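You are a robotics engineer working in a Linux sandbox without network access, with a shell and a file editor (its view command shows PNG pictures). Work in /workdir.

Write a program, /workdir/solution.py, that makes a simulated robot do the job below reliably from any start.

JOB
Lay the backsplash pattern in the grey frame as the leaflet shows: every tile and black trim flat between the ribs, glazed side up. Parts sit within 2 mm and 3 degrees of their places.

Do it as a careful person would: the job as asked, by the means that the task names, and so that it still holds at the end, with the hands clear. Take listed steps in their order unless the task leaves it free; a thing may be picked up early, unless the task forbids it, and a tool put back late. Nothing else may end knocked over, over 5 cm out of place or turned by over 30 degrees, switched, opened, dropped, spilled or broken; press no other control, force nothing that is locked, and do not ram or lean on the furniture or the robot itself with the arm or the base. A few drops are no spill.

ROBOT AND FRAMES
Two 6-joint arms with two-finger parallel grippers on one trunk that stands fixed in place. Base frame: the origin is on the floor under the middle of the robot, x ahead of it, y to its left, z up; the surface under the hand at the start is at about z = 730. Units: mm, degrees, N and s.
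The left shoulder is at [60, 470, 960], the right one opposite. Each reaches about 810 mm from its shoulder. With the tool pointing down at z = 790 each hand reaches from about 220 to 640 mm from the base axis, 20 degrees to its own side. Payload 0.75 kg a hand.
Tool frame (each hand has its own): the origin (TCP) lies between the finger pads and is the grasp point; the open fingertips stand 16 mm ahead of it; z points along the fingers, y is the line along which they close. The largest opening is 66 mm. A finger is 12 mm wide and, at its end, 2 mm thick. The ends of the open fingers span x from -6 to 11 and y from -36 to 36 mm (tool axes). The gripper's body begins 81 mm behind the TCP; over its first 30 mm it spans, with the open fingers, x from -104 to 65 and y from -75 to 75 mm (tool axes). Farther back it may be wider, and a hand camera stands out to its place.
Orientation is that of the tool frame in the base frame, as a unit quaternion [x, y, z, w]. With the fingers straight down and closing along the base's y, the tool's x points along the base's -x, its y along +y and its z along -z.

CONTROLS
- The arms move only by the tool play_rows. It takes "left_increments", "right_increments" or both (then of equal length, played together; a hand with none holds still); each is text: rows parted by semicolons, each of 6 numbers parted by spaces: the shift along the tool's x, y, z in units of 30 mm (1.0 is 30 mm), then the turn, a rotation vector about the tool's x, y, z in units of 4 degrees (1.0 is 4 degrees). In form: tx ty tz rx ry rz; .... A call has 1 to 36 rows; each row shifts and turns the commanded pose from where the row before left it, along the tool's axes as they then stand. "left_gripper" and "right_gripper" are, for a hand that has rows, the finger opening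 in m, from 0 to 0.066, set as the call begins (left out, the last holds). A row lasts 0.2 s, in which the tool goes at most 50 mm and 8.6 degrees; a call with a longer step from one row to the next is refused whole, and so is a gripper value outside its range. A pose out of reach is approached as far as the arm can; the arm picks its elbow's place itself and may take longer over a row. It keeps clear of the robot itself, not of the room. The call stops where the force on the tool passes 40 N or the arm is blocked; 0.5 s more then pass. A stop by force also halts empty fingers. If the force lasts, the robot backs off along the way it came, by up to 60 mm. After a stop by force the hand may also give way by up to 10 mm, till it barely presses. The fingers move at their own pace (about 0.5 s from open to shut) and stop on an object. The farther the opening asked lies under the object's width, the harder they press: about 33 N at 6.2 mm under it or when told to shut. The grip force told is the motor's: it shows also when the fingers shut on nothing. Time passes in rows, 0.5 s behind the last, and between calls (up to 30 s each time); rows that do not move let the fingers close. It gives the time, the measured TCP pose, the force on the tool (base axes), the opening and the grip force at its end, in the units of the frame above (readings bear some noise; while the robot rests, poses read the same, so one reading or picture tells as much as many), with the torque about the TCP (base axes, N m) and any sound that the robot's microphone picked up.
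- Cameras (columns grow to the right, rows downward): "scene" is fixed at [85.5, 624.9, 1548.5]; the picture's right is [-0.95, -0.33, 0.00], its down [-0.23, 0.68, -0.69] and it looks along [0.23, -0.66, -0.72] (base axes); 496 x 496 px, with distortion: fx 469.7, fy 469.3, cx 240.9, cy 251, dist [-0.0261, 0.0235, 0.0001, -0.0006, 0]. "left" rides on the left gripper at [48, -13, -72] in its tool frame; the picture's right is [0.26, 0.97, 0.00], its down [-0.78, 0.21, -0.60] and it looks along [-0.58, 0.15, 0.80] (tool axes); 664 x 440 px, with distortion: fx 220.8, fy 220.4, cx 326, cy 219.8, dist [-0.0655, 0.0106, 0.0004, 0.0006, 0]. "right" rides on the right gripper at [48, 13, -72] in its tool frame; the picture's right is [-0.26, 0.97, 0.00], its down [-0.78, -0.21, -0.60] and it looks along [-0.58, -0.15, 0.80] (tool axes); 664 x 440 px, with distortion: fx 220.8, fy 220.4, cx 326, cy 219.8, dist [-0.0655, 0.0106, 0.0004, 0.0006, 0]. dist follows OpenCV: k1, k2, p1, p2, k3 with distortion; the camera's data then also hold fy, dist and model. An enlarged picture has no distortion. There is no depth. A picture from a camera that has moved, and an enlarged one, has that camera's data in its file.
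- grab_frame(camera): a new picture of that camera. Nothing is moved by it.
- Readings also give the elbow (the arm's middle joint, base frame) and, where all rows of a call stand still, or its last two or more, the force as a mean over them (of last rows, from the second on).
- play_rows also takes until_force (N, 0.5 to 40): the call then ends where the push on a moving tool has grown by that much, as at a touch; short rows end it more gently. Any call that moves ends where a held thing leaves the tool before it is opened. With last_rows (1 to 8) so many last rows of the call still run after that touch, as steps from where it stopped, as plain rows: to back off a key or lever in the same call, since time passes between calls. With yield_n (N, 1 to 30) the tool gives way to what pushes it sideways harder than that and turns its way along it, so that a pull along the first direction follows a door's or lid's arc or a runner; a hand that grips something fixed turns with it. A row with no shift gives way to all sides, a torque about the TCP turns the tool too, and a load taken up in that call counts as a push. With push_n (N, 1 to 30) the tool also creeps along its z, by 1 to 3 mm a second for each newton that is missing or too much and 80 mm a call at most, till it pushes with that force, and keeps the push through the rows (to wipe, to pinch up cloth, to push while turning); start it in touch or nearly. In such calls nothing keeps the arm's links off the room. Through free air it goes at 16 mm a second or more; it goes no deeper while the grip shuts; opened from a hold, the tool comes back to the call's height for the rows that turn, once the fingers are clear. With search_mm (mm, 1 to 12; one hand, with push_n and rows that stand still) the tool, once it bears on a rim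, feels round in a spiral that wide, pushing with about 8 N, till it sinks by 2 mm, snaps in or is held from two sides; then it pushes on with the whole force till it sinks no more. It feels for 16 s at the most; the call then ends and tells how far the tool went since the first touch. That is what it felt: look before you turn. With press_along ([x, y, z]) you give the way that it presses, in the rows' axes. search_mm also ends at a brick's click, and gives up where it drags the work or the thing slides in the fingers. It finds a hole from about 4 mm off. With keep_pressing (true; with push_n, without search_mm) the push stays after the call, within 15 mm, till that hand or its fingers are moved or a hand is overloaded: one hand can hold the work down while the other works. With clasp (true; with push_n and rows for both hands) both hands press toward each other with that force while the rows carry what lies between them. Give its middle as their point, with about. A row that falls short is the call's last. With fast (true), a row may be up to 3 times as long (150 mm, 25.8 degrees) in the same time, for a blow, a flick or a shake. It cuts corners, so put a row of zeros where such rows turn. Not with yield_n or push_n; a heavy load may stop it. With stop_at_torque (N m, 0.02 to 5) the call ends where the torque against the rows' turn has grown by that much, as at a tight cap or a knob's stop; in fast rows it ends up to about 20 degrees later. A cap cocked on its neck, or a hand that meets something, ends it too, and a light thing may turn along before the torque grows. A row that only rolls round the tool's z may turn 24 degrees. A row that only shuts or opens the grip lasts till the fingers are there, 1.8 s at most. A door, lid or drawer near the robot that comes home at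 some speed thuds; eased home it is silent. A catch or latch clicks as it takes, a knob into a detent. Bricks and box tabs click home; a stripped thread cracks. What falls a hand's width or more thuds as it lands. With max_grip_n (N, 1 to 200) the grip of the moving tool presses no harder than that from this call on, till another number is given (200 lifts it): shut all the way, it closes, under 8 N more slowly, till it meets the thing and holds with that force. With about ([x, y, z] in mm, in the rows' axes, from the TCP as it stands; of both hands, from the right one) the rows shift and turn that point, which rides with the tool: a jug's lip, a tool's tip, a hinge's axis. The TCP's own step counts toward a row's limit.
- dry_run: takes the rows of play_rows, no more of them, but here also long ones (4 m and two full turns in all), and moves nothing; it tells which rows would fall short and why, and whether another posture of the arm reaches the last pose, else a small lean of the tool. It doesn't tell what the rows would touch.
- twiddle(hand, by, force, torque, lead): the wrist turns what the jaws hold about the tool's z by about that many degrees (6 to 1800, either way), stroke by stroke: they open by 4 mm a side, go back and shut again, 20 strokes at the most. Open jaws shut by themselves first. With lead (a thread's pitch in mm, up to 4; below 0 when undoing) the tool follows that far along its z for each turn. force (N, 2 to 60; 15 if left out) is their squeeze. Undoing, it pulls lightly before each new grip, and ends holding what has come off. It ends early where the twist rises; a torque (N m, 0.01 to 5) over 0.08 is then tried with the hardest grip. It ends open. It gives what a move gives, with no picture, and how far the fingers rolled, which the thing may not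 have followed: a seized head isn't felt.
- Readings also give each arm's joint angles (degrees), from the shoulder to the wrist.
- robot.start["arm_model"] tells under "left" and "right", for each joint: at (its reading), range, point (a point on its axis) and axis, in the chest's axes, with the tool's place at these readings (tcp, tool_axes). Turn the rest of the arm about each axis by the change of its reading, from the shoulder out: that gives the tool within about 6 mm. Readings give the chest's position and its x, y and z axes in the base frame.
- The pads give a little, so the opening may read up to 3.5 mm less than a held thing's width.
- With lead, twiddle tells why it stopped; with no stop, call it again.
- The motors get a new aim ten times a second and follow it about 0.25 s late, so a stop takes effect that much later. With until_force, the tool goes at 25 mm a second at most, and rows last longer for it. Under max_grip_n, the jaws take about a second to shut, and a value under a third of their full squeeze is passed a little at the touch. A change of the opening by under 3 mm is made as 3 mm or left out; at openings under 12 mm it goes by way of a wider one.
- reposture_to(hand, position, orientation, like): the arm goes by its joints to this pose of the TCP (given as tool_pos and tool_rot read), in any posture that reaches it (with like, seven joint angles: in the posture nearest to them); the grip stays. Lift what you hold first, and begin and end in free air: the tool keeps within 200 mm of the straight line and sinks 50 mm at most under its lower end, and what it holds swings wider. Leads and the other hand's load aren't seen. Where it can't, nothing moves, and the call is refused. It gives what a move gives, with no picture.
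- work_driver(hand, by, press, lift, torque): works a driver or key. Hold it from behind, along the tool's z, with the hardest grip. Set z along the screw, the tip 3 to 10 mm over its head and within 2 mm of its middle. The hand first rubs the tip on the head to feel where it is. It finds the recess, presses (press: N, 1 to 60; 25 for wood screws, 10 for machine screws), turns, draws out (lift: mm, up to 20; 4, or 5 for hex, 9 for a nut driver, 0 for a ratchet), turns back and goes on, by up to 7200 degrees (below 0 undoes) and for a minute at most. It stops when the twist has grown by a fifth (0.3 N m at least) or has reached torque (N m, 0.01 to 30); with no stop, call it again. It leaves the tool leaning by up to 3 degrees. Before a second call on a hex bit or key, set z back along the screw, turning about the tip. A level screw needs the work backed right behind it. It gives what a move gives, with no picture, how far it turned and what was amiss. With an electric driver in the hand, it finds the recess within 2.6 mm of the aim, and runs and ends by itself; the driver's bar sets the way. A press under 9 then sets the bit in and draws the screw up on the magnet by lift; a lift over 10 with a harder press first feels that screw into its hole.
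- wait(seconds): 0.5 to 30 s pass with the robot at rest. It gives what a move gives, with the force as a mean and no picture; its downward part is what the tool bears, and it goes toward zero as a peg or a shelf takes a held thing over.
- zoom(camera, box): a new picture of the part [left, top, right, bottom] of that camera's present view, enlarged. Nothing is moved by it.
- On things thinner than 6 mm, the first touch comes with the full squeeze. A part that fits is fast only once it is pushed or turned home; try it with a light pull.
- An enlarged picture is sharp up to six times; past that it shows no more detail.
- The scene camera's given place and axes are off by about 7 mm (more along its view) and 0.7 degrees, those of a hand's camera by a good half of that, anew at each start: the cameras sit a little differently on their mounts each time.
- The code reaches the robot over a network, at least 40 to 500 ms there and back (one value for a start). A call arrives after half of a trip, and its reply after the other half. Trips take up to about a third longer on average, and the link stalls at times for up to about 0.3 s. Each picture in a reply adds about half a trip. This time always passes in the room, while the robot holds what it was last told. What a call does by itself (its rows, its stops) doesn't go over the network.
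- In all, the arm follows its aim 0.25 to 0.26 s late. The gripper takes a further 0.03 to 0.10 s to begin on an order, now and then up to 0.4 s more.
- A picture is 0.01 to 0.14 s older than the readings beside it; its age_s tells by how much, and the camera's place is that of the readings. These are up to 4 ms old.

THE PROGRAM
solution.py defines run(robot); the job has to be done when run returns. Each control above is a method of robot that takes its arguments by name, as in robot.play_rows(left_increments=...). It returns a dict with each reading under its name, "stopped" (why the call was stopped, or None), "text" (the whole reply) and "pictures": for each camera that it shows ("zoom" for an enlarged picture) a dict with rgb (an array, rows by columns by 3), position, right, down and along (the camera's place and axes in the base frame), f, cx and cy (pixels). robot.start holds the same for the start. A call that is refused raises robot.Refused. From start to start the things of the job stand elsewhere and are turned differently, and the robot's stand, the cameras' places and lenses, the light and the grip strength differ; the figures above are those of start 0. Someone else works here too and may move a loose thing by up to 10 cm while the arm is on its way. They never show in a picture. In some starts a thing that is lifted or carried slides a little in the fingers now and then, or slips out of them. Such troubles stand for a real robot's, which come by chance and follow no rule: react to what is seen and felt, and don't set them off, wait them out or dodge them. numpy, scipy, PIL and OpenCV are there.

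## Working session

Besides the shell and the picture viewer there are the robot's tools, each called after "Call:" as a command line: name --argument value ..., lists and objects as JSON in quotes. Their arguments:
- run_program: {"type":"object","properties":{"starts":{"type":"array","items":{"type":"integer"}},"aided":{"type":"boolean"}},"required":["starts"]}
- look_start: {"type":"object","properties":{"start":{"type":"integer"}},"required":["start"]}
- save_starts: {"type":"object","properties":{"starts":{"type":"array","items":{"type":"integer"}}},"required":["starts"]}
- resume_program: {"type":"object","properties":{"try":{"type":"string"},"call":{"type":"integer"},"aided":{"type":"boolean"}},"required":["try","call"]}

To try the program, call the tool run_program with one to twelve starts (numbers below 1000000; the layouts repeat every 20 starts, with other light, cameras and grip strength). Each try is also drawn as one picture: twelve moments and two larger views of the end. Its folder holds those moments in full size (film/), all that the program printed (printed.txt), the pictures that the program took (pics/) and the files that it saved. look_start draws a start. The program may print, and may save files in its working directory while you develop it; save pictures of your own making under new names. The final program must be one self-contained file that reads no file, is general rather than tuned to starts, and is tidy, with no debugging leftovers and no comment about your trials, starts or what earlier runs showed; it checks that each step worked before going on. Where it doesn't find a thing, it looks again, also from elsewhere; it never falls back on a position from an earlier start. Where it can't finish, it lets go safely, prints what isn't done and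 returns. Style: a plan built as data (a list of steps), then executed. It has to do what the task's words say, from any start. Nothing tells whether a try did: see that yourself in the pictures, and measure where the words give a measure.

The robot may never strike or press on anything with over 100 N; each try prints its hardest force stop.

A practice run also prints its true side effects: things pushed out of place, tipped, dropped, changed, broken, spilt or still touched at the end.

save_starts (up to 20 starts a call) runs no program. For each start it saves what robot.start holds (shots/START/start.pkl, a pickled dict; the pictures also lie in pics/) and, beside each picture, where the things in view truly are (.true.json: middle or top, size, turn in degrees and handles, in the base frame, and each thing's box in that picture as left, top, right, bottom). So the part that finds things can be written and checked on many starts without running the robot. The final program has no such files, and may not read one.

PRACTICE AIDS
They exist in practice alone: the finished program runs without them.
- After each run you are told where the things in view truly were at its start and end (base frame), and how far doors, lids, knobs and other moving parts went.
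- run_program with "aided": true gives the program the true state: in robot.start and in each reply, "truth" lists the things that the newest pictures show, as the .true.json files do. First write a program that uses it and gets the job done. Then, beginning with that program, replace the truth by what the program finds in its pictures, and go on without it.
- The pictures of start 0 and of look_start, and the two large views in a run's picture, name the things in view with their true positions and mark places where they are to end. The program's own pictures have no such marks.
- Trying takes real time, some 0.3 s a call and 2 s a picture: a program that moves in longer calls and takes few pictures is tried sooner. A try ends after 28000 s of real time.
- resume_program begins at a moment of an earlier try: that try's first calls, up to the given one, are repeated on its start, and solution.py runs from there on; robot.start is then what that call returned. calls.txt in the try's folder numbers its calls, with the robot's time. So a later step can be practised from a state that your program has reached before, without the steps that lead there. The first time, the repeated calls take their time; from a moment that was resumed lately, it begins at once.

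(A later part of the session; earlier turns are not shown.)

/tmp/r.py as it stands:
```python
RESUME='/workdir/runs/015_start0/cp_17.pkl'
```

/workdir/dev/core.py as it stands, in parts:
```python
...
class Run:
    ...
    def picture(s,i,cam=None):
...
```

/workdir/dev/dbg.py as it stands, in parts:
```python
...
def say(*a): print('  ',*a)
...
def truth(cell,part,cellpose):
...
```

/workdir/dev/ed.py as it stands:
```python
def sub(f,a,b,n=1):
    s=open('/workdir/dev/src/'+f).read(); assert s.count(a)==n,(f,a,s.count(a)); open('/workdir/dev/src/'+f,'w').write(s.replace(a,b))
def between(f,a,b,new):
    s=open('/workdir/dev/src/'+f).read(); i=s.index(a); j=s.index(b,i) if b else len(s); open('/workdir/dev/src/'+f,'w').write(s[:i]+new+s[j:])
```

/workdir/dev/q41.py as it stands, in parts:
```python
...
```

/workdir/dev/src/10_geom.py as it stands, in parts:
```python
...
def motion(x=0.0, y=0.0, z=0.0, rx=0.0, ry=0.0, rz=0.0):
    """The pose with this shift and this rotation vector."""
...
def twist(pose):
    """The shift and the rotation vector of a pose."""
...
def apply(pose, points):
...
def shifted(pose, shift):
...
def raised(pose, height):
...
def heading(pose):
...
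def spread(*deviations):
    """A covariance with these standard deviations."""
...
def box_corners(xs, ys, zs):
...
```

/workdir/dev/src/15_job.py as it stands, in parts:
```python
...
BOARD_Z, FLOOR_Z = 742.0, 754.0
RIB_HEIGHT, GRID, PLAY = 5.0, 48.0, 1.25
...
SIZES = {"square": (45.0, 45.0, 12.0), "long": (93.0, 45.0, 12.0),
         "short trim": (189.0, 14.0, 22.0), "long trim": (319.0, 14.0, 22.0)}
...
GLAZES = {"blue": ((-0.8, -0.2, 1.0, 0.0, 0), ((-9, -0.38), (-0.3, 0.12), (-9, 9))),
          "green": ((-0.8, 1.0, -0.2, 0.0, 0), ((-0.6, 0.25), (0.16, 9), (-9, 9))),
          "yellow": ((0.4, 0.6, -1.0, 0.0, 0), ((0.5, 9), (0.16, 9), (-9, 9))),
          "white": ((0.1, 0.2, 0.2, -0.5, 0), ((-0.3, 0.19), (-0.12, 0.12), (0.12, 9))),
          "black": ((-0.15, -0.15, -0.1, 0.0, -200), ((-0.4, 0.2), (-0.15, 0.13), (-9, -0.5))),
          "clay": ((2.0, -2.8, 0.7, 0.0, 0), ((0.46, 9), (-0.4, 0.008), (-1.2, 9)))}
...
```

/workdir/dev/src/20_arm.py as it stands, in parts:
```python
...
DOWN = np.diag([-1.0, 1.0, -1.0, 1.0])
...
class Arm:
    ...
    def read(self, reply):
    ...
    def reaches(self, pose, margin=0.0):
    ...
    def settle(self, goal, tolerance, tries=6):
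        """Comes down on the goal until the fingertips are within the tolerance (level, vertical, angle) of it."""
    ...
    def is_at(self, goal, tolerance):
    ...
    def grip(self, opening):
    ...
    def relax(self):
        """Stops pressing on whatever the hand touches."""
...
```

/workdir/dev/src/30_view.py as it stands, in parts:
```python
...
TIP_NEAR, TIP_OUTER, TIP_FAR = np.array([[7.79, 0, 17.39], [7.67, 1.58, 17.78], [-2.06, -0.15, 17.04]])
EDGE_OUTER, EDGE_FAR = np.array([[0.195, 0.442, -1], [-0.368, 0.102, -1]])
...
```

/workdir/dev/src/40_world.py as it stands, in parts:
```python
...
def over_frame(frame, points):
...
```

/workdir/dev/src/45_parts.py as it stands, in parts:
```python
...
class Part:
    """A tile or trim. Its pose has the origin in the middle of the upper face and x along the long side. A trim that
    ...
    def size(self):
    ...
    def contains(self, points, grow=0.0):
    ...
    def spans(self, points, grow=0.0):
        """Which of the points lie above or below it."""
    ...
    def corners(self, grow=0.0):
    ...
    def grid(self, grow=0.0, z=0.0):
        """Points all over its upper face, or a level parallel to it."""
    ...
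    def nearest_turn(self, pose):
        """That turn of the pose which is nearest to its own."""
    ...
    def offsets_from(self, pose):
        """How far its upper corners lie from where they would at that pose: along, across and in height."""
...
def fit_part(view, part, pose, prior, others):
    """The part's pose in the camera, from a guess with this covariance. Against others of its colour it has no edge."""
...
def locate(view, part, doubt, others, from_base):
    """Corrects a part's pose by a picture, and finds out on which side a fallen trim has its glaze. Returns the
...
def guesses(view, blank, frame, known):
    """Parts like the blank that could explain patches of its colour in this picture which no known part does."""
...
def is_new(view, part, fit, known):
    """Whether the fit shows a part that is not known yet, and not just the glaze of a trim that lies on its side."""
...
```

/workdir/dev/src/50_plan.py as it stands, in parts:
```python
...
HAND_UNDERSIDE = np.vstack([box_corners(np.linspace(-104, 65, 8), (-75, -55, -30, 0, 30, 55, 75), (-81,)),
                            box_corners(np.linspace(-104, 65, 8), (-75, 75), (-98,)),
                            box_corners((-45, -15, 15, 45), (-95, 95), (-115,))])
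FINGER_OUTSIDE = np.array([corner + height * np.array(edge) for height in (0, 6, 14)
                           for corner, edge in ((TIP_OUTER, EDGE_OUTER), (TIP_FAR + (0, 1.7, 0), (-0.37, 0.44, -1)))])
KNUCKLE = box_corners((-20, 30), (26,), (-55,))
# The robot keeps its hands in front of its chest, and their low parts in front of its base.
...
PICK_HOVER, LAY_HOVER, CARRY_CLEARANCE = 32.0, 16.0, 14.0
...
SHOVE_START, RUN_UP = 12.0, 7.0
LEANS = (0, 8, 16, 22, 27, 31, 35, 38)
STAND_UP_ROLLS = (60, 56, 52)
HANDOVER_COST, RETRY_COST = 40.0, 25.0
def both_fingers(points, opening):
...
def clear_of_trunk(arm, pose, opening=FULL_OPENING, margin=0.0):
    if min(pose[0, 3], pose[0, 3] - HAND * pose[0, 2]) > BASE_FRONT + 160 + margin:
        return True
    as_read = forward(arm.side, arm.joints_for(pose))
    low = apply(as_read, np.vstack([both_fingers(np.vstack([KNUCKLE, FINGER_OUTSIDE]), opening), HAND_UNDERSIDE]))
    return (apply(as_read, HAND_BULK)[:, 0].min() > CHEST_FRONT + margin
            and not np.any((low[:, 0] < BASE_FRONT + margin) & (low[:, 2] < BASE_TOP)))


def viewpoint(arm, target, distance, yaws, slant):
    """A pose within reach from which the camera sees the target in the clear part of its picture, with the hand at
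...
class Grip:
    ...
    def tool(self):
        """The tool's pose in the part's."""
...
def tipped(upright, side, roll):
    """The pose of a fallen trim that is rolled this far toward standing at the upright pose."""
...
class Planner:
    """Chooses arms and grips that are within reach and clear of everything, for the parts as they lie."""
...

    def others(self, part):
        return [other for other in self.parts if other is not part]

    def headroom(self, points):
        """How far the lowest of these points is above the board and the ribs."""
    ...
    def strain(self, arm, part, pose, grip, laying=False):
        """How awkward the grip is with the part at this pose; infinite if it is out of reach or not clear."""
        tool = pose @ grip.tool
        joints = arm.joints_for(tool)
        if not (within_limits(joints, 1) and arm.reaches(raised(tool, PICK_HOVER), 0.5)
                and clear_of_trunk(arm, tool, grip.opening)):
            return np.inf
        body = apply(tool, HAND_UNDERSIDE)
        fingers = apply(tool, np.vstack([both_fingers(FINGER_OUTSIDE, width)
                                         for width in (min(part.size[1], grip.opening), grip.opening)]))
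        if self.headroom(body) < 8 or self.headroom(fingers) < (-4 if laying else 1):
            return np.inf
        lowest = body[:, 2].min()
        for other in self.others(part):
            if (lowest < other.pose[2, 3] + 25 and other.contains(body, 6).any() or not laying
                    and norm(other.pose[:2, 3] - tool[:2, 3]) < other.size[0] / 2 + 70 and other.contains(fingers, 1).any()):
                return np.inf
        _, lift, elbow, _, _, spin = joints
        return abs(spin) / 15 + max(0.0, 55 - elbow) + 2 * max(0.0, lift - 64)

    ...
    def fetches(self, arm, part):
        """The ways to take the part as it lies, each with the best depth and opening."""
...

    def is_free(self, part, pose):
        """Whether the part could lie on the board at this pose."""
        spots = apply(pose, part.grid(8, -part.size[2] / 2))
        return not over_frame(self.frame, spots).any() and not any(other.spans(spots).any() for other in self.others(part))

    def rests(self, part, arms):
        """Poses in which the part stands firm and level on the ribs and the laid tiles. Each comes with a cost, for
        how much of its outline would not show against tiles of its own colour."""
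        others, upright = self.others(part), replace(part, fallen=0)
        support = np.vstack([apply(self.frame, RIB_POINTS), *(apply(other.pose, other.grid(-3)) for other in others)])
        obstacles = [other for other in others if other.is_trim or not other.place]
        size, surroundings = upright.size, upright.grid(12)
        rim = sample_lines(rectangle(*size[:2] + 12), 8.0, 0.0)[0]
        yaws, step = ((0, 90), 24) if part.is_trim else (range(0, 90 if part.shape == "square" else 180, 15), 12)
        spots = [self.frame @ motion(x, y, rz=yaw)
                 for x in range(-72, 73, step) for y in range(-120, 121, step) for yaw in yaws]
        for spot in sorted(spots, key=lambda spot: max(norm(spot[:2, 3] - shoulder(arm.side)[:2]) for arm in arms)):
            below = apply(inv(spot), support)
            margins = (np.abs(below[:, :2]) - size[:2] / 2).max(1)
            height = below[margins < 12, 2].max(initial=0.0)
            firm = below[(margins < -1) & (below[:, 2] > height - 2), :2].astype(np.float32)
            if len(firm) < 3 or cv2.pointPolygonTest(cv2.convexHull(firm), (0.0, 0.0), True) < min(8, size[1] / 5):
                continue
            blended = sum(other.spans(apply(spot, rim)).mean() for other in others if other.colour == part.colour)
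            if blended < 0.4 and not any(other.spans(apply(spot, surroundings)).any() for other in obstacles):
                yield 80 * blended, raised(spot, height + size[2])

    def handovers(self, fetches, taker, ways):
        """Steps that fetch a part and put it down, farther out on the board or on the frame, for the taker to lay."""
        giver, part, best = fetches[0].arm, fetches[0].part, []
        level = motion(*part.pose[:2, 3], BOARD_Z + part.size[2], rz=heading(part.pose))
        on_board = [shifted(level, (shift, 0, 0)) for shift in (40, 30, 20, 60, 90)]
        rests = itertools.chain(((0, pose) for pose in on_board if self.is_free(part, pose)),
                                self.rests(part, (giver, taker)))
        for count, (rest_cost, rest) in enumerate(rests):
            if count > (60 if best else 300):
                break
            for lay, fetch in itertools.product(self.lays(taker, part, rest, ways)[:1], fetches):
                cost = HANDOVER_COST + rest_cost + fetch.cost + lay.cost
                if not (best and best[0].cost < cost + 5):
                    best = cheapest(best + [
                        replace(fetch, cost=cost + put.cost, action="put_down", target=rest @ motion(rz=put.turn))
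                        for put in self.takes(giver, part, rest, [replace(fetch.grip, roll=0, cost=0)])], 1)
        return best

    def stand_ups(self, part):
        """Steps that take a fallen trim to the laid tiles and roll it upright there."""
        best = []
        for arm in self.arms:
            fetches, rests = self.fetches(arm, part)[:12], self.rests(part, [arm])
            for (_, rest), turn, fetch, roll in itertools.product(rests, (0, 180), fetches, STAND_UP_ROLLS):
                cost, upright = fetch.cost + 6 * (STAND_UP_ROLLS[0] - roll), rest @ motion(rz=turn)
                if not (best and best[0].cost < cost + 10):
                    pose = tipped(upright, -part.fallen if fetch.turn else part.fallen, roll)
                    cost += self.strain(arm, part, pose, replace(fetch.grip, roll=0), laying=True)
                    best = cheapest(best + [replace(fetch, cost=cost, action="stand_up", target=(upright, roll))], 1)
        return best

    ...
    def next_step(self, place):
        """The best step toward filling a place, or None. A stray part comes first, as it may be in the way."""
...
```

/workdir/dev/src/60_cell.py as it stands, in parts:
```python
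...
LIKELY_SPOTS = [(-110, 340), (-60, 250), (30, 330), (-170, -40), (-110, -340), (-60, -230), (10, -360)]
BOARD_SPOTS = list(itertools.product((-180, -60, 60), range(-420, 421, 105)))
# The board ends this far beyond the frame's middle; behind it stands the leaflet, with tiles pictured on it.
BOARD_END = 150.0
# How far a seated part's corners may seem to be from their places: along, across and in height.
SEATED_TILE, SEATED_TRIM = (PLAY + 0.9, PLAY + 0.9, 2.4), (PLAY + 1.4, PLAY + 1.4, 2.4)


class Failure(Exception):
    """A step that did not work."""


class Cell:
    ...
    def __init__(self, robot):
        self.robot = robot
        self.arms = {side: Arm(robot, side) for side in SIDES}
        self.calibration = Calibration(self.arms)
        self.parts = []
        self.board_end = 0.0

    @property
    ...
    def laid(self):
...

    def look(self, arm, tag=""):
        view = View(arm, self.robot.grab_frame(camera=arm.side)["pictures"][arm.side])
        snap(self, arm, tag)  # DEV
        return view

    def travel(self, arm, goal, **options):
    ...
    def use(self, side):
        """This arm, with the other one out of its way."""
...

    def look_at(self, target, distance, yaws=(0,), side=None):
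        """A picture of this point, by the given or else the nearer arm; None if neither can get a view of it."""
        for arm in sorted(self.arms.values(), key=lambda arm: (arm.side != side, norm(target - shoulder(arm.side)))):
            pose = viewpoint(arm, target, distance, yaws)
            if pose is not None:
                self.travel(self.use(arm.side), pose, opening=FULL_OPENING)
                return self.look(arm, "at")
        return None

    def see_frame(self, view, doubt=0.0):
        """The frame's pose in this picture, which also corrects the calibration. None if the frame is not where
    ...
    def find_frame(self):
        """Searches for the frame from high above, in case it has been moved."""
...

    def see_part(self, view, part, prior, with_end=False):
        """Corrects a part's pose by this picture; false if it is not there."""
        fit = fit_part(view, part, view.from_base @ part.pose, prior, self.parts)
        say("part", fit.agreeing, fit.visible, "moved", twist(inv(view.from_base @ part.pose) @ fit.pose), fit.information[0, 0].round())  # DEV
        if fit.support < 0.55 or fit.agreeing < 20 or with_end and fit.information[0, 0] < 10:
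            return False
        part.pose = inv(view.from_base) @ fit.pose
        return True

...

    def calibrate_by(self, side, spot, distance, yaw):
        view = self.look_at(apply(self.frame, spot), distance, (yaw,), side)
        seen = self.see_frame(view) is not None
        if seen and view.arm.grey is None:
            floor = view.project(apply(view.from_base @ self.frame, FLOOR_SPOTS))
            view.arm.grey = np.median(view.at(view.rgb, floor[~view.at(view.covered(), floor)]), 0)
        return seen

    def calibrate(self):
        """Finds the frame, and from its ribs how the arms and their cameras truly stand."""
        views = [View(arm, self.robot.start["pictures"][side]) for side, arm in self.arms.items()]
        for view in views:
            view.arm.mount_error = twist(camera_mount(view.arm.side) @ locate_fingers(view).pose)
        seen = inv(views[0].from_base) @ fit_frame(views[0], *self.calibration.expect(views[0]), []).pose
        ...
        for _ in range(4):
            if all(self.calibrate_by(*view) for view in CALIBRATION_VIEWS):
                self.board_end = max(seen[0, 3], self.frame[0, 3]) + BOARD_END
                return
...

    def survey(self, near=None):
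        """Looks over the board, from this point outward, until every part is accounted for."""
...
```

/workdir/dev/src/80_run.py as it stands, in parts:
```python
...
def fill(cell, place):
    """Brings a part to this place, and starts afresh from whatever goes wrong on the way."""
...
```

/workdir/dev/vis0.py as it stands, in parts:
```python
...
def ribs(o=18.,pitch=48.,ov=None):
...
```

```bash
cd /workdir/dev; python3 - <<'E'
from ed import *
between('50_plan.py','    def is_free(self','    def rests(self','''    def rests_on_board(self, part):
        """Free poses on the board in which the part can stand: a little farther out, or beside the frame."""
        upright = replace(part, fallen=0)
        spots = [motion(part.pose[0, 3] + shift, part.pose[1, 3], rz=heading(part.pose)) for shift in (40, 30, 20, 60, 90)]
        spots += [self.frame @ motion(-45, sign * y) for y in (215, 250, 290, 330) for sign in (1, -1) if part.fallen]
        for spot in spots:
            pose = raised(spot, BOARD_Z + upright.size[2] - spot[2, 3])
            surroundings = apply(pose, upright.grid(8))
            if (on_board(self.frame, surroundings).all() and not over_frame(self.frame, surroundings).any()
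                    and not any(other.spans(surroundings).any() for other in self.others(part))):
                yield 0, pose

''')
sub('50_plan.py','''        level = motion(*part.pose[:2, 3], BOARD_Z + part.size[2], rz=heading(part.pose))
        on_board = [shifted(level, (shift, 0, 0)) for shift in (40, 30, 20, 60, 90)]
        rests = itertools.chain(((0, pose) for pose in on_board if self.is_free(part, pose)),
                                self.rests(part, (giver, taker)))
''','''        rests = itertools.chain(self.rests_on_board(part), self.rests(part, (giver, taker)))
''')
sub('50_plan.py','''            if blended < 0.4 and not any(other.spans(apply(spot, surroundings)).any() for other in obstacles):
''','''            if (blended < 0.4 and on_board(self.frame, apply(spot, rim)).all()
                    and not any(other.spans(apply(spot, surroundings)).any() for other in obstacles)):
''')
sub('50_plan.py','''            fetches, rests = self.fetches(arm, part)[:12], self.rests(part, [arm])
''','''            fetches, rests = self.fetches(arm, part)[:12], [*self.rests(part, [arm]), *self.rests_on_board(part)]
''')
sub('50_plan.py','to the laid tiles and roll it upright there.','to a level spot and roll it upright there.')
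sub('50_plan.py','STAND_UP_ROLLS = (60, 56, 52)','STAND_UP_ROLLS = (60, 57, 54, 52)')
sub('50_plan.py','KNUCKLE = box_corners((-20, 30), (26,), (-55,))','''FINGER_SHANK = np.vstack([box_corners((-20, 30), (26,), (-55,)),
                          [TIP_OUTER + height * EDGE_OUTER for height in (22, 34, 46, 58)]])''')
sub('50_plan.py','np.vstack([KNUCKLE, FINGER_OUTSIDE])','np.vstack([FINGER_SHANK, FINGER_OUTSIDE])')
between('50_plan.py','        body = apply(tool, HAND_UNDERSIDE)','        _, lift, elbow, _, _, spin = joints','''        body = apply(tool, HAND_UNDERSIDE)
        tips = [both_fingers(FINGER_OUTSIDE, width) for width in (min(part.size[1], grip.opening), grip.opening)]
        if self.headroom(body) < 8 or self.headroom(apply(tool, np.vstack(tips))) < (-4 if laying else 1):
            return np.inf
        fingers = apply(tool, np.vstack([both_fingers(FINGER_SHANK, part.size[1]), *([] if laying else tips)]))
        lowest = body[:, 2].min()
        for other in self.others(part):
            near = norm(other.pose[:2, 3] - tool[:2, 3]) < other.size[0] / 2 + 90
            if near and other.contains(fingers, 1).any() or lowest < other.pose[2, 3] + 25 and other.contains(body, 6).any():
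                return np.inf
''')
s=open('src/40_world.py').read()
s+='''

def on_board(frame, points):
    """Whether points lie over the board. Beyond its far end stands the leaflet, with tiles pictured on it."""
    ahead, aside = np.moveaxis((points - frame[:3, 3])[..., :2], -1, 0)
    return (-260 < ahead) & (ahead < 135) & (np.abs(aside) < 520)
'''
open('src/40_world.py','w').write(s)

between('60_cell.py','# The board ends this far','class Failure','''# How far a seated part's corners may seem to be from their places: along, across and in height.
SEATED_TILE, SEATED_TRIM = (PLAY + 0.9, PLAY + 0.9, 2.4), (PLAY + 1.3, PLAY + 1.3, 2.8)


''')
sub('60_cell.py','        self.board_end = 0.0\n','        self.first_frame = None\n')
sub('60_cell.py','''    def look(self, arm, tag=""):''','''    def others(self, part):
        return [other for other in self.parts if other is not part]

    def look(self, arm, tag=""):''')
sub('60_cell.py','def look_at(self, target, distance, yaws=(0,), side=None):','def look_at(self, target, distance, yaws=(0,), side=None, slant=0):')
sub('60_cell.py','pose = viewpoint(arm, target, distance, yaws)','pose = viewpoint(arm, target, distance, yaws, slant)')
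between('60_cell.py','    def see_part(self','    def calibrate_by(','''    def measure(self, view, frame, part, doubt):
        """Corrects a part's pose by a picture, against the frame's pose in it if that is known. Returns the doubt
        that is left, or None if the picture does not show the part."""
        from_base = view and view.from_base @ (np.eye(4) if frame is None else frame @ inv(self.frame))
        fit = view and locate(view, part, doubt, self.others(part), from_base)
        if fit is None:
            return None
        view_error = spread(0.4, 0.4, 0.3, 0.1, 0.1, 0.1) * (1 if frame is not None else 16)
        return inv(inv(doubt) + fit.information / 4) + view_error

    def inspect(self, part, doubt, side=None, slants=(0, 40)):
        """Measures a part from close by, from above and aslant. Returns the doubt that is left."""
        left = None
        for slant in slants:
            view = self.look_at(part.pose[:3, 3], 120 + 0.22 * part.size[0], part.view_yaws, side, slant)
            now = self.measure(view, self.see_frame(view), part, doubt if left is None else left)
            left = left if now is None else now
        if left is None:
            raise Failure("the part is not where it should be")
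        return left

    def confirm_seat(self, part, place, doubt):
        """Whether the part, as measured, lies flat in its place. If so, it counts as laid."""
        seat = part.nearest_turn(self.frame @ place.pose)
        if doubt is not None:  # DEV
            say("SEAT", place.name, np.abs(part.offsets_from(seat)).max(0), twist(inv(seat) @ part.pose), np.sqrt(np.diag(doubt)), truth(self, part, place.pose))  # DEV
        if (doubt is None or part.fallen or max(doubt[0, 0], doubt[1, 1]) > 2.5
                or np.any(np.abs(part.offsets_from(seat)) > (SEATED_TRIM if part.is_trim else SEATED_TILE))):
            return False
        error = twist(inv(seat) @ part.pose)
        x, y, *_, yaw = error - doubt[:, 2:5] @ np.linalg.solve(doubt[2:5, 2:5], error[2:5])
        part.pose = seat @ motion(*np.clip((x, y), -PLAY, PLAY), rz=yaw)
        part.place, part.seat = place, inv(self.frame) @ part.pose
        return True

    def check_seat(self, part, place, view=None, side=None, along=0.0):
        """Looks whether a part lies flat in its place; if it does not, the part's pose is known afterwards.
        A tile may be cleared by a picture at hand. The part may be off by about so much along its length."""
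        doubt = spread(3 + along, 3, 2.5, 0.1, 0.9, 1.2) if part.is_trim else spread(2 + along, 2, 2, 3, 3, 2)
        frame, expected = self.see_frame(view), part.pose
        if frame is not None and self.confirm_seat(part, place, self.measure(view, frame, part, doubt)):
            return True
        part.pose = expected
        return self.confirm_seat(part, place, self.inspect(part, doubt, side))

''')
sub('60_cell.py','self.board_end = max(seen[0, 3], self.frame[0, 3]) + BOARD_END','self.first_frame = seen')
between('60_cell.py','    def survey(self',None,'''    def discover(self, view, stray):
        """Takes note of those missing parts that lie in this picture. What does not stand on the bare board, or has
        strayed, is looked at closely."""
        for fallen, shape, colour in itertools.product((0, 1), SIZES, GLAZES):
            wanted = (colour, shape) in self.missing and (colour == "black" or not fallen)
            for part in guesses(view, Part(colour, shape, None, fallen), self.frame, self.parts) if wanted else ():
                spot = part.pose[:3, 3]
                if part.kind not in self.missing or not (on_board(self.frame, spot) or on_board(self.first_frame, spot)):
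                    continue
                doubt = bed(part, self.frame, self.parts)
                fit = locate(view, part, doubt, self.parts, view.from_base)
                if fit and is_new(view, part, fit, self.parts):
                    part.stray = bool(stray or fallen or part.pose[2, 3] > BOARD_Z + part.size[2] + 3)
                    with suppress(Failure):
                        if part.stray:
                            self.inspect(part, doubt)
                        say("   found", part.colour, part.shape, part.fallen, twist(part.pose))  # DEV
                        self.parts.append(part)

    def survey(self, lost=None):
        """Looks over the board until every part is accounted for, first of all where this one was lost."""
        spots = [apply(self.frame, (*spot, 0)) for spot in LIKELY_SPOTS + BOARD_SPOTS]
        looks = []
        if lost:
            near = np.array([*lost.pose[:2, 3], FLOOR_Z])
            spots.sort(key=lambda spot: norm(spot - near))
            looks = [(near, distance, lost.view_yaws) for distance in (240, 340)]
        for look in looks + [(spot, 330, yaws) for yaws in ((0,), (90, -90)) for spot in spots]:
            view = self.missing and self.look_at(*look)
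            if view:
                if lost:
                    self.see_frame(view)
                self.discover(view, stray=lost is not None)
        say("survey missing", dict(self.missing), len(self.parts))  # DEV
''')
sub('60_cell.py','''        from_base = view and view.from_base @ (np.eye(4) if frame is None else frame @ inv(self.frame))
        fit = view and locate(view, part, doubt, self.others(part), from_base)
''','''        correction = np.eye(4) if frame is None else frame @ inv(self.frame)
        fit = view and locate(view, part, doubt, self.others(part), view.from_base @ correction)
''')
E
cat > src/70_hand.py <<'E'

# ---------------------------------------------------------------- handling

class Hand:
    """An arm at work on one step toward filling a place."""

    def __init__(self, cell, step, place, failures):
        self.cell, self.step, self.part, self.place, self.failures = cell, step, step.part, place, failures
        self.arm = cell.use(step.arm.side)
        self.frame, self.origin, self.in_tool = cell.frame, None, None

    def work(self):
        part = self.part
        if part.is_trim and not part.stray:
            self.cell.inspect(part, spread(10, 8, 1, 0.1, 0.1, 3), self.arm.side, slants=(0,))
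        part.pose = part.pose @ motion(rz=self.step.turn)
        part.fallen *= -1 if self.step.turn == 180 else 1
        self.approach()
        part.stray = True
        getattr(self, self.step.action)()

    @property
    def holds(self):
        return abs(self.arm.opening - (self.part.size[1] - 1)) < 2.5 + abs(self.step.grip.roll) / 8

    def tool_for(self, pose):
        return pose @ inv(self.in_tool)

    def grasp(self, height=0.0):
        return raised(self.part.pose @ self.step.grip.tool, height)

    def follow(self):
        if self.in_tool is not None:
            self.part.pose = self.arm.pose @ self.in_tool

    def move(self, *waypoints, **options):
        stopped = self.arm.move(*waypoints, **options)
        self.follow()
        if stopped:
            raise Failure(f"the {self.arm.side} arm stopped: {stopped}")

    def carry(self, goal):
        """Carries the part just above all that lies on the board."""
        tops = [apply(other.pose, other.corners())[:, 2].max() for other in self.cell.others(self.part)]
        load = np.vstack([apply(self.in_tool, self.part.corners()), HAND_UNDERSIDE])
        try:
            self.cell.travel(self.arm, goal, height=max(tops) + CARRY_CLEARANCE, load=load)
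        finally:
            self.follow()

    def approach(self):
        """Comes down toward the part, measuring it on the way. A trim is too narrow to show how far away it is, so
        the frame beside it is measured too."""
        cell, part = self.cell, self.part
        cell.travel(self.arm, self.grasp(PICK_HOVER), opening=max(self.step.grip.opening, part.size[1] + 8))
        for height, shift in ((PICK_HOVER, 8), (12, 3)):
            if height < PICK_HOVER:
                self.move(self.grasp(height))
            view = cell.look(self.arm, "pick")
            if part.is_trim or part.stray:
                cell.see_frame(view)
            doubt = spread(3, shift, 0.6, 0.1, 0.15, 2) if part.is_trim else spread(shift, shift, 3, *[0.7 + part.stray] * 2, 3)
            fit = fit_part(view, part, view.from_base @ part.pose, doubt, cell.others(part))
            say("part", fit.agreeing, fit.visible, "moved", twist(inv(view.from_base @ part.pose) @ fit.pose), fit.information[0, 0].round())  # DEV
            if fit.support > 0.55 and fit.agreeing >= 20:
                part.pose = inv(view.from_base) @ fit.pose
            elif height == PICK_HOVER or fit.visible > 40:
                raise Failure("the part is no longer where it was seen")

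    def come_down(self):
        self.arm.settle(self.grasp(), (2.5, 1.2, 2.0))
        say("grasp miss", twist(inv(self.grasp()) @ self.arm.pose))  # DEV
        if not self.arm.is_at(self.grasp(), (5.0, 2.5, 4.0)):
            self.failures[self.arm.side, self.step.grip] += 1
            raise Failure("the fingers did not come down beside the part")

    def pick(self):
        arm = self.arm
        self.come_down()
        arm.grip(0)
        if not self.holds:
            self.failures[arm.side, self.step.grip] += 1
            raise Failure("the fingers did not get hold of the part")
        held, self.origin = inv(arm.pose) @ self.part.pose, arm.pose
        self.in_tool = motion(held[0, 3], 0, held[2, 3], ry=np.degrees(np.arctan2(-held[0, 2], -held[2, 2]))) @ DOWN
        self.move(raised(arm.pose, 25))
        self.see_held(self.cell.look(arm, "lifted"))

    def see_held(self, view):
        """Corrects how the part sits between the fingers."""
        doubt = spread(1, 0.7, 0.3, 0.7, 0.7, 0.7) if self.part.is_trim else spread(3, 0.7, 2, 1, 3, 1)
        fit = fit_part(view, self.part, view.from_tool @ self.in_tool, doubt, self.cell.others(self.part))
        say("held", fit.agreeing, fit.visible, "moved", twist(inv(view.from_tool @ self.in_tool) @ fit.pose), self.arm.opening)  # DEV
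        if fit.support > 0.5:
            self.in_tool = inv(view.from_tool) @ fit.pose
        self.follow()

    def look(self, tag="", at_part=True):
        """Measures the frame, and the held part in the same picture; false if the frame does not show in it."""
        if not self.holds:
            raise Failure("the part has left the fingers")
        view = self.cell.look(self.arm, tag)
        if at_part:
            self.see_held(view)
        frame = self.cell.see_frame(view)
        self.frame = self.cell.frame if frame is None else frame
        self.follow()
        return frame is not None

    def release(self):
        self.arm.grip(self.part.size[1] + (10 if self.part.is_trim else 8))
        self.in_tool = None
        self.arm.move(raised(self.arm.pose, 35), step=12, learn=0)

    def let_go(self):
        """After a failure: puts back what is still held, and comes clear."""
        if self.in_tool is not None and self.holds:
            with suppress(Failure):
                self.carry(raised(self.origin, LAY_HOVER))
                self.move(self.origin, step=6, learn=0)
        if self.in_tool is None:
            self.arm.move(raised(self.arm.pose, 3), learn=0)
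        self.release()

    def set_down(self, pose):
        """Takes the part and lowers it until it stands at this pose."""
        self.pick()
        self.carry(raised(self.tool_for(pose), LAY_HOVER))
        self.look("rest")
        self.arm.settle(raised(self.tool_for(pose), 6), (3.0, 2.0, 1.5), tries=2)
        self.move(raised(self.tool_for(pose), -1.5), learn=0, step=3)

    def put_down(self):
        self.set_down(self.step.target)
        self.release()
        self.part.pose = self.step.target

    def stand_up(self):
        """Sets a fallen trim on its edge, nearly upright, and draws the loosened fingers off, which tips it over."""
        arm, part, (upright, roll) = self.arm, self.part, self.step.target
        self.set_down(tipped(upright, part.fallen, roll))
        arm.grip(part.size[1] + 4)
        self.in_tool, away = None, -part.fallen * upright[:3, 1]
        self.move(*(shifted(arm.pose, away * out + (0, 0, up)) for out, up in ((10, 1), (40, 25))), step=2.5, learn=0)
        part.pose, part.fallen = upright, 0
        self.cell.inspect(part, spread(6, 6, 1, 0.1, 0.1, 3), arm.side, slants=(0,))

    def shove(self):
        """Pushes the part along with the fingertips, and looks where it has got to."""
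        cell, arm, part, distance = self.cell, self.arm, self.part, self.step.target
        ahead = part.pose[:3, 0] * np.sign(distance)
        self.failures["shove"] += 1
        arm.grip(self.step.grip.opening)
        self.come_down()
        end = shifted(self.grasp(), ahead * (abs(distance) + RUN_UP))
        self.move(shifted(end, -ahead * min(abs(distance), 12)), step=5, learn=0)
        self.move(end, step=2, learn=0)
        say("shoved", twist(inv(end) @ arm.pose)[:3], arm.lead)  # DEV
        self.move(shifted(arm.pose, -4 * ahead), shifted(arm.pose, (0, 0, 35) - 8 * ahead), step=8, learn=0)
        part.pose = shifted(part.pose, ahead * abs(distance)) @ motion(rz=-self.step.turn)
        seat = part.nearest_turn(cell.frame @ self.place.pose)
        if norm((part.pose - seat)[:3, 3]) < 12:
            part.pose = seat
            cell.check_seat(part, self.place, side=arm.side, along=abs(distance) / 6)
        else:
            cell.inspect(part, spread(10, 10, 3, 0.1 if part.is_trim else 4, 2, 8), arm.side)

    def tool_at(self, gap):
        return self.tool_for(self.frame @ self.step.target.pose(self.part, gap))

    def gap(self):
        """How far the part is from home in its corner of the ribs: along, across and above."""
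        entry = self.step.target
        corner = entry.corner(self.part)
        edge = np.array([corner, corner * (-1, 1, 1)])
        gaps = (apply(inv(self.frame @ entry.seat) @ self.part.pose, edge) - edge) * (*-entry.toward, 1)
        if self.part.is_trim:
            return gaps.mean(0) - (0, 0, self.part.size[0] / 2 * np.radians(entry.pitch))
        return np.array([gaps[0, 0], gaps[:, 1].max(), gaps[:, 2].min()])

    def land(self):
        """Lowers the part beside its corner of the ribs."""
        slack = self.step.target.slack
        self.arm.settle(self.tool_at((*slack, 9)), (1.5, 2.0, 0.8), tries=3)
        self.follow()
        say("gap above", self.gap())  # DEV
        self.move(self.tool_at((*slack, 0.5)), step=4, learn=0)
        self.look("landed", at_part=not self.part.is_trim)
        say("gap landed", self.gap(), twist(inv(self.frame @ self.step.target.pose(self.part, (0, 0, 0))) @ self.part.pose)[3:], self.arm.lead)  # DEV

    def insert_tile(self):
        """Lands a tile and slides it home in small steps, barely touching. True once a picture shows it there."""
        self.land()
        home, urge = np.array([0.5, 0.5, 2.2]), np.zeros(3)
        for _ in range(10):
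            gap = self.gap()
            if gap[:2].min() < -3:
                return False
            if np.all(gap < home):
                self.look("seated")
                say("gap seated", self.gap())  # DEV
                if np.all(self.gap() < home + 0.3) and self.gap()[:2].min() > -3:
                    return True
                continue
            apart = gap > home
            aim = np.where(apart, np.maximum(gap - 3, -0.7) - urge, np.clip(gap, -1.3, 0) - 0.2)
            aim[2] = min(0.8 - urge[2], gap[2] + 0.5)
            if gap[2] > 4 and urge[2] < 2:
                aim[:2] = np.clip(gap[:2], 1.2, self.step.target.slack)
            self.move(self.tool_at(aim), step=3, learn=0)
            stuck = apart & (self.gap() > gap - 0.4)
            urge = np.where(stuck, np.minimum(urge + 0.8, 3.2), urge * apart / 2)
            home += 0.15 * stuck
            say("gap", self.gap(), "aimed", aim, twist(inv(self.frame @ self.step.target.pose(self.part, gap)) @ self.part.pose)[3:], self.arm.lead)  # DEV
        return False

    def insert_trim(self):
        """Lands a trim and draws it across, against the inner rib. True if it has sunk in there."""
        along = self.step.target.slack[0]
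        self.move(self.tool_at((*self.step.target.slack, LAY_HOVER + 14)))
        self.land()
        for across, height in ((-3, -1), (-4.5, -2), (-6, -2)):
            self.move(self.tool_at((along, 2, height)), self.tool_at((along, across, height)), step=1.5, learn=0)
            say("gap across", self.gap(), twist(inv(self.frame @ self.step.target.seat) @ self.part.pose), self.arm.lead)  # DEV
            home = -2.5 < self.gap()[1] < 2.2 and self.gap()[2] < 2.2
            if home:
                break
        self.arm.relax()
        return home

    def lookout(self):
        """The tool's pose above the place. A trim is held farther in, where it stands out against the tiles."""
        along, across = self.step.target.slack
        if not self.part.is_trim:
            return self.tool_at((along, across, LAY_HOVER))
        poses = [self.tool_at((along, inward, LAY_HOVER + 18)) for inward in (-40, -25, 0)]
        return next((pose for pose in poses if self.arm.reaches(pose, 1) and clear_of_trunk(self.arm, pose, 14)), poses[-1])

    def lay(self):
        """Puts the part into its place, lets go and looks how it lies."""
        cell, part, entry = self.cell, self.part, self.step.target
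        self.pick()
        for attempt in range(3):
            if part.is_trim or not attempt:
                self.carry(self.lookout())
                if not self.look("hover"):
                    raise Failure("the frame is no longer where it was seen")
            if self.insert_trim() if part.is_trim else self.insert_tile():
                break
        self.release()
        self.failures[self.arm.side, entry.direction] += 1
        self.failures["shove"] = 0
        if part.is_trim:
            part.pose = cell.frame @ replace(entry, roll=0).pose(part, (entry.slack[0], 0, 0))
            cell.check_seat(part, self.place, side=self.arm.side, along=4)
        else:
            part.pose = cell.frame @ entry.seat
            cell.check_seat(part, self.place, cell.look(self.arm, "laid"), self.arm.side)
E
python3 - <<'E'
import sys;sys.path.insert(0,'/workdir/dev')
from ed import *
between('80_run.py','def fill(','PLAN = [','''def fill(cell, place):
    """Brings a part to this place, and starts afresh from whatever goes wrong on the way."""
    failures, trouble = Counter(), "it does not lie flat"
    for _ in range(16):
        step = Planner(cell.arms, cell.frame, cell.parts, failures).next_step(place)
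        if step is None:
            raise Failure("there is no such part within reach")
        g = step.grip; say("STEP", place.name, step.action, step.arm.side, f"{g.lean}/{g.roll}/{g.offset}/{g.depth}", "call", cell.robot.n, (step.target.toward, step.target.roll, round(heading(step.target.seat)), step.target.slack[0]) if step.action == "lay" else step.target if step.action == "shove" else "")  # DEV
        hand = Hand(cell, step, place, failures)
        try:
            hand.work()
        except (Failure, cell.robot.Refused) as failure:
            trouble = str(failure)
            print(f"{place.name}: {trouble}")
            hand.let_go()
            cell.parts.remove(step.part)
            cell.find_frame()
            cell.survey(lost=step.part)
        if step.part.place:
            return
    raise Failure(trouble)


def check_pattern(cell):
    """Looks at every laid part once more, and lays again any that is out of its place."""
    view = None
    for part in cell.laid:
        place, part.place = part.place, None
        if not part.is_trim and (view is None or norm(view_spot - part.pose[:3, 3]) > 75):
            view_spot = part.pose[:3, 3]
            view = cell.look_at(view_spot, 150)
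        if not cell.check_seat(part, place, None if part.is_trim else view):
            fill(cell, place)
            view = None


''')
E
./mk.sh; python3 q41.py 1 | grep near
```

```text
405 -60 near trim 1  | stand_up r 0/0/0/6.0 c55 e85 at [ -45. -215.   10.    0.] r54 | lay r 0/0/0/6.5 c18 e118 roll 12 out 18 q [ 40.  83. -41.] | shove r -20/0/172/12.0
555 90 near trim 1  | stand_up l 0/0/-25/6.0 c62 e53 at [-45. 215.  10.   0.] r54 | lay l 0/0/0/6.5 c23 e86 roll 12 out 18 q [57. 50. 51.] | shove l -20/0/172/12.0 c15 e
505 40 near trim 2  | shove r 20/0/-172/8.0 c17 e80 by 17 | stand_up l 8/0/-25/6.0 c100 e41 at [-45. 215.  10. 180.] r52 | lay l 0/0/0/6.5 c22 e93 roll 12 out 18 q [56. 
405 40 near trim 1  | stand_up l 0/0/0/6.0 c58 e61 at [-45. 215.  10. 180.] r54 | lay l 0/0/0/6.5 c18 e116 roll 12 out 18 q [43. 77. 39.] | shove l 20/0/-172/12.0 c14 e1
```

```bash
cd /workdir/dev; ls; wc -l src/*; cat mk.sh res.sh; cat dbg.py
```

```text
a1.py
a2.py
a3.py
a4.py
a5.py
a6.py
a7.py
a8.py
a9.py
base0.py
c1.py
core.py
dbg.py
dig.py
dl.py
do.py
e1.py
e10.py
e2.py
e20.py
e21.py
e3.py
e4.py
e5.py
e6.py
e7.py
e8.py
e9.py
ed.py
k1.py
kin0.py
lib0.py
mk.sh
mont.py
q1.py
q10.py
q11.py
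q12.py
q13.py
q14.py
q15.py
q16.py
q17.py
q18.py
q19.py
q2.py
q20.py
q21.py
q22.py
q23.py
q24.py
q25.py
q3.py
q30.py
q31.py
q32.py
q33.py
q4.py
q40.py
q41.py
q5.py
q6.py
q7.py
q8.py
q9.py
res.sh
src
src_old
src_old2
src_old3
t1.py
t10.py
t11.py
t2.py
t3.py
t4.py
t5.py
t6.py
t7.py
t8.py
t9.py
tr.py
vis0.py
   17 src/00_head.py
   72 src/10_geom.py
   59 src/15_job.py
  206 src/20_arm.py
  229 src/30_view.py
   27 src/40_world.py
  208 src/45_parts.py
  102 src/47_frame.py
  361 src/50_plan.py
  202 src/60_cell.py
  258 src/70_hand.py
   57 src/80_run.py
 1798 total
#!/bin/sh
# dev build: sources + harness + experiment
cd /workdir/dev; cat src/[0-9]*.py dbg.py "$@" > ../solution.py; python3 -c "import ast;ast.parse(open('../solution.py').read())"
#!/bin/sh
# ./res.sh TRY K : build a program that goes on from checkpoint K of that try
cd /workdir/dev; echo "RESUME='/workdir/runs/$1/cp_$2.pkl'" > /tmp/r.py; ./mk.sh /tmp/r.py ${3:-e10.py}; grep "checkpoint $2 " ../runs/$1/printed.txt

# ---- development harness (not part of the final program)
import pickle as _pk, time as _tm, traceback as _tb, copy as _cp
np.set_printoptions(precision=2,suppress=True,linewidth=200)
class Logged:
    def __init__(s,robot,n0=0):
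        s._r=robot;s.start=robot.start;s.Refused=robot.Refused;s.log=[('start',{},s._strip(robot.start),0)];s.n=n0;s.last=robot.start
    def _strip(s,r):
        r=dict(r)
        if r.get('pictures'): r['pictures']={k:{a:b for a,b in p.items() if a!='rgb'} for k,p in r['pictures'].items()}
        return r
    def __getattr__(s,name):
        if name.startswith('_'): raise AttributeError(name)
        def f(**kw):
            t=_tm.time();s.n+=1;r=getattr(s._r,name)(**kw);s.log.append((name,dict(kw),s._strip(r),_tm.time()-t))
            if 'left_tool_pos' in r: s.last=r
            if r.get('stopped'): print('   [stopped]',r['stopped'])
            return r
        return f
    def __reduce__(s): return (dict,())
NOTES=[]
def note(robot,tag,**kw): NOTES.append(dict(n=robot.n,tag=tag,**_cp.deepcopy(kw)))
main=run
def run(robot):
    r=Logged(robot);t=_tm.time()
    try: main(r)
    except Exception: print(_tb.format_exc())
    print('calls',r.n,'real s',round(_tm.time()-t),'robot s',r.last['time_s'])
    _pk.dump((r.log,NOTES),open('log.pkl','wb'))
def say(*a): print('  ',*a)
def snap(cell,arm,tag):
    note(cell.robot,tag,side=arm.side,off=arm.offsets,me=arm.mount_error,grey=arm.grey,frame=cell.frame,cov=cell.calibration.covariance,
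         parts=[(p.colour,p.shape,p.pose,p.place and p.place.name,p.seat,p.fallen,p.stray) for p in cell.parts])
def truth(cell,part,cellpose):
    t=next((l[2]['truth'] for l in cell.robot.log[::-1] if l[2].get('truth')),None)
    if not t or part.is_trim: return ''
    f=[x for l in cell.robot.log for x in l[2].get('truth') or [] if 'frame' in x['name']][-1]
    F=motion(*f['centre'][:2],754,rz=wrap(f['yaw']+90,180));C=F@cellpose
    c=[x for x in t if 'tile' in x['name']]
    if not c: return 'no truth'
    x=min(c,key=lambda x:norm(np.subtract(x['centre'][:2],C[:2,3])))
    return f"TRUE {apply(inv(C),x['centre'])+(0,0,6)} yaw {wrap(x['yaw']-heading(C),90):.0f} tilt {x['tilt']} frame {f['centre'][:2]} {f['yaw']}"
def checkpoint(cell,name):
    _pk.dump(dict(n=cell.robot.n,arms={h:{k:v for k,v in a.__dict__.items() if k!='robot'} for h,a in cell.arms.items()},fs=cell.calibration.frame_state,cov=cell.calibration.covariance,
      parts=[(p.colour,p.shape,p.pose,p.place and p.place.name,p.seat,p.fallen,p.stray) for p in cell.parts]),open(f'cp_{name}.pkl','wb'));print('checkpoint',name,'call',cell.robot.n)
def restore(robot,path):
    d=_pk.load(open(path,'rb'));robot.start=_pk.load(open('/workdir/shots/0/start.pkl','rb'));c=Cell(robot);pl={p.name:p for p in itertools.chain(*LEAFLET)}
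    for h,a in d['arms'].items(): c.arms[h].__dict__.update(a)
    c.calibration.frame_state=d['fs'];c.calibration.covariance=d['cov'];c.parts=[Part(a,b,p,*r,place=pl.get(n),seat=s) for a,b,p,n,s,*r in d['parts']];c.board=c.frame[:2,3]
    for a in c.arms.values():
        a.adrift=True
    return c
```

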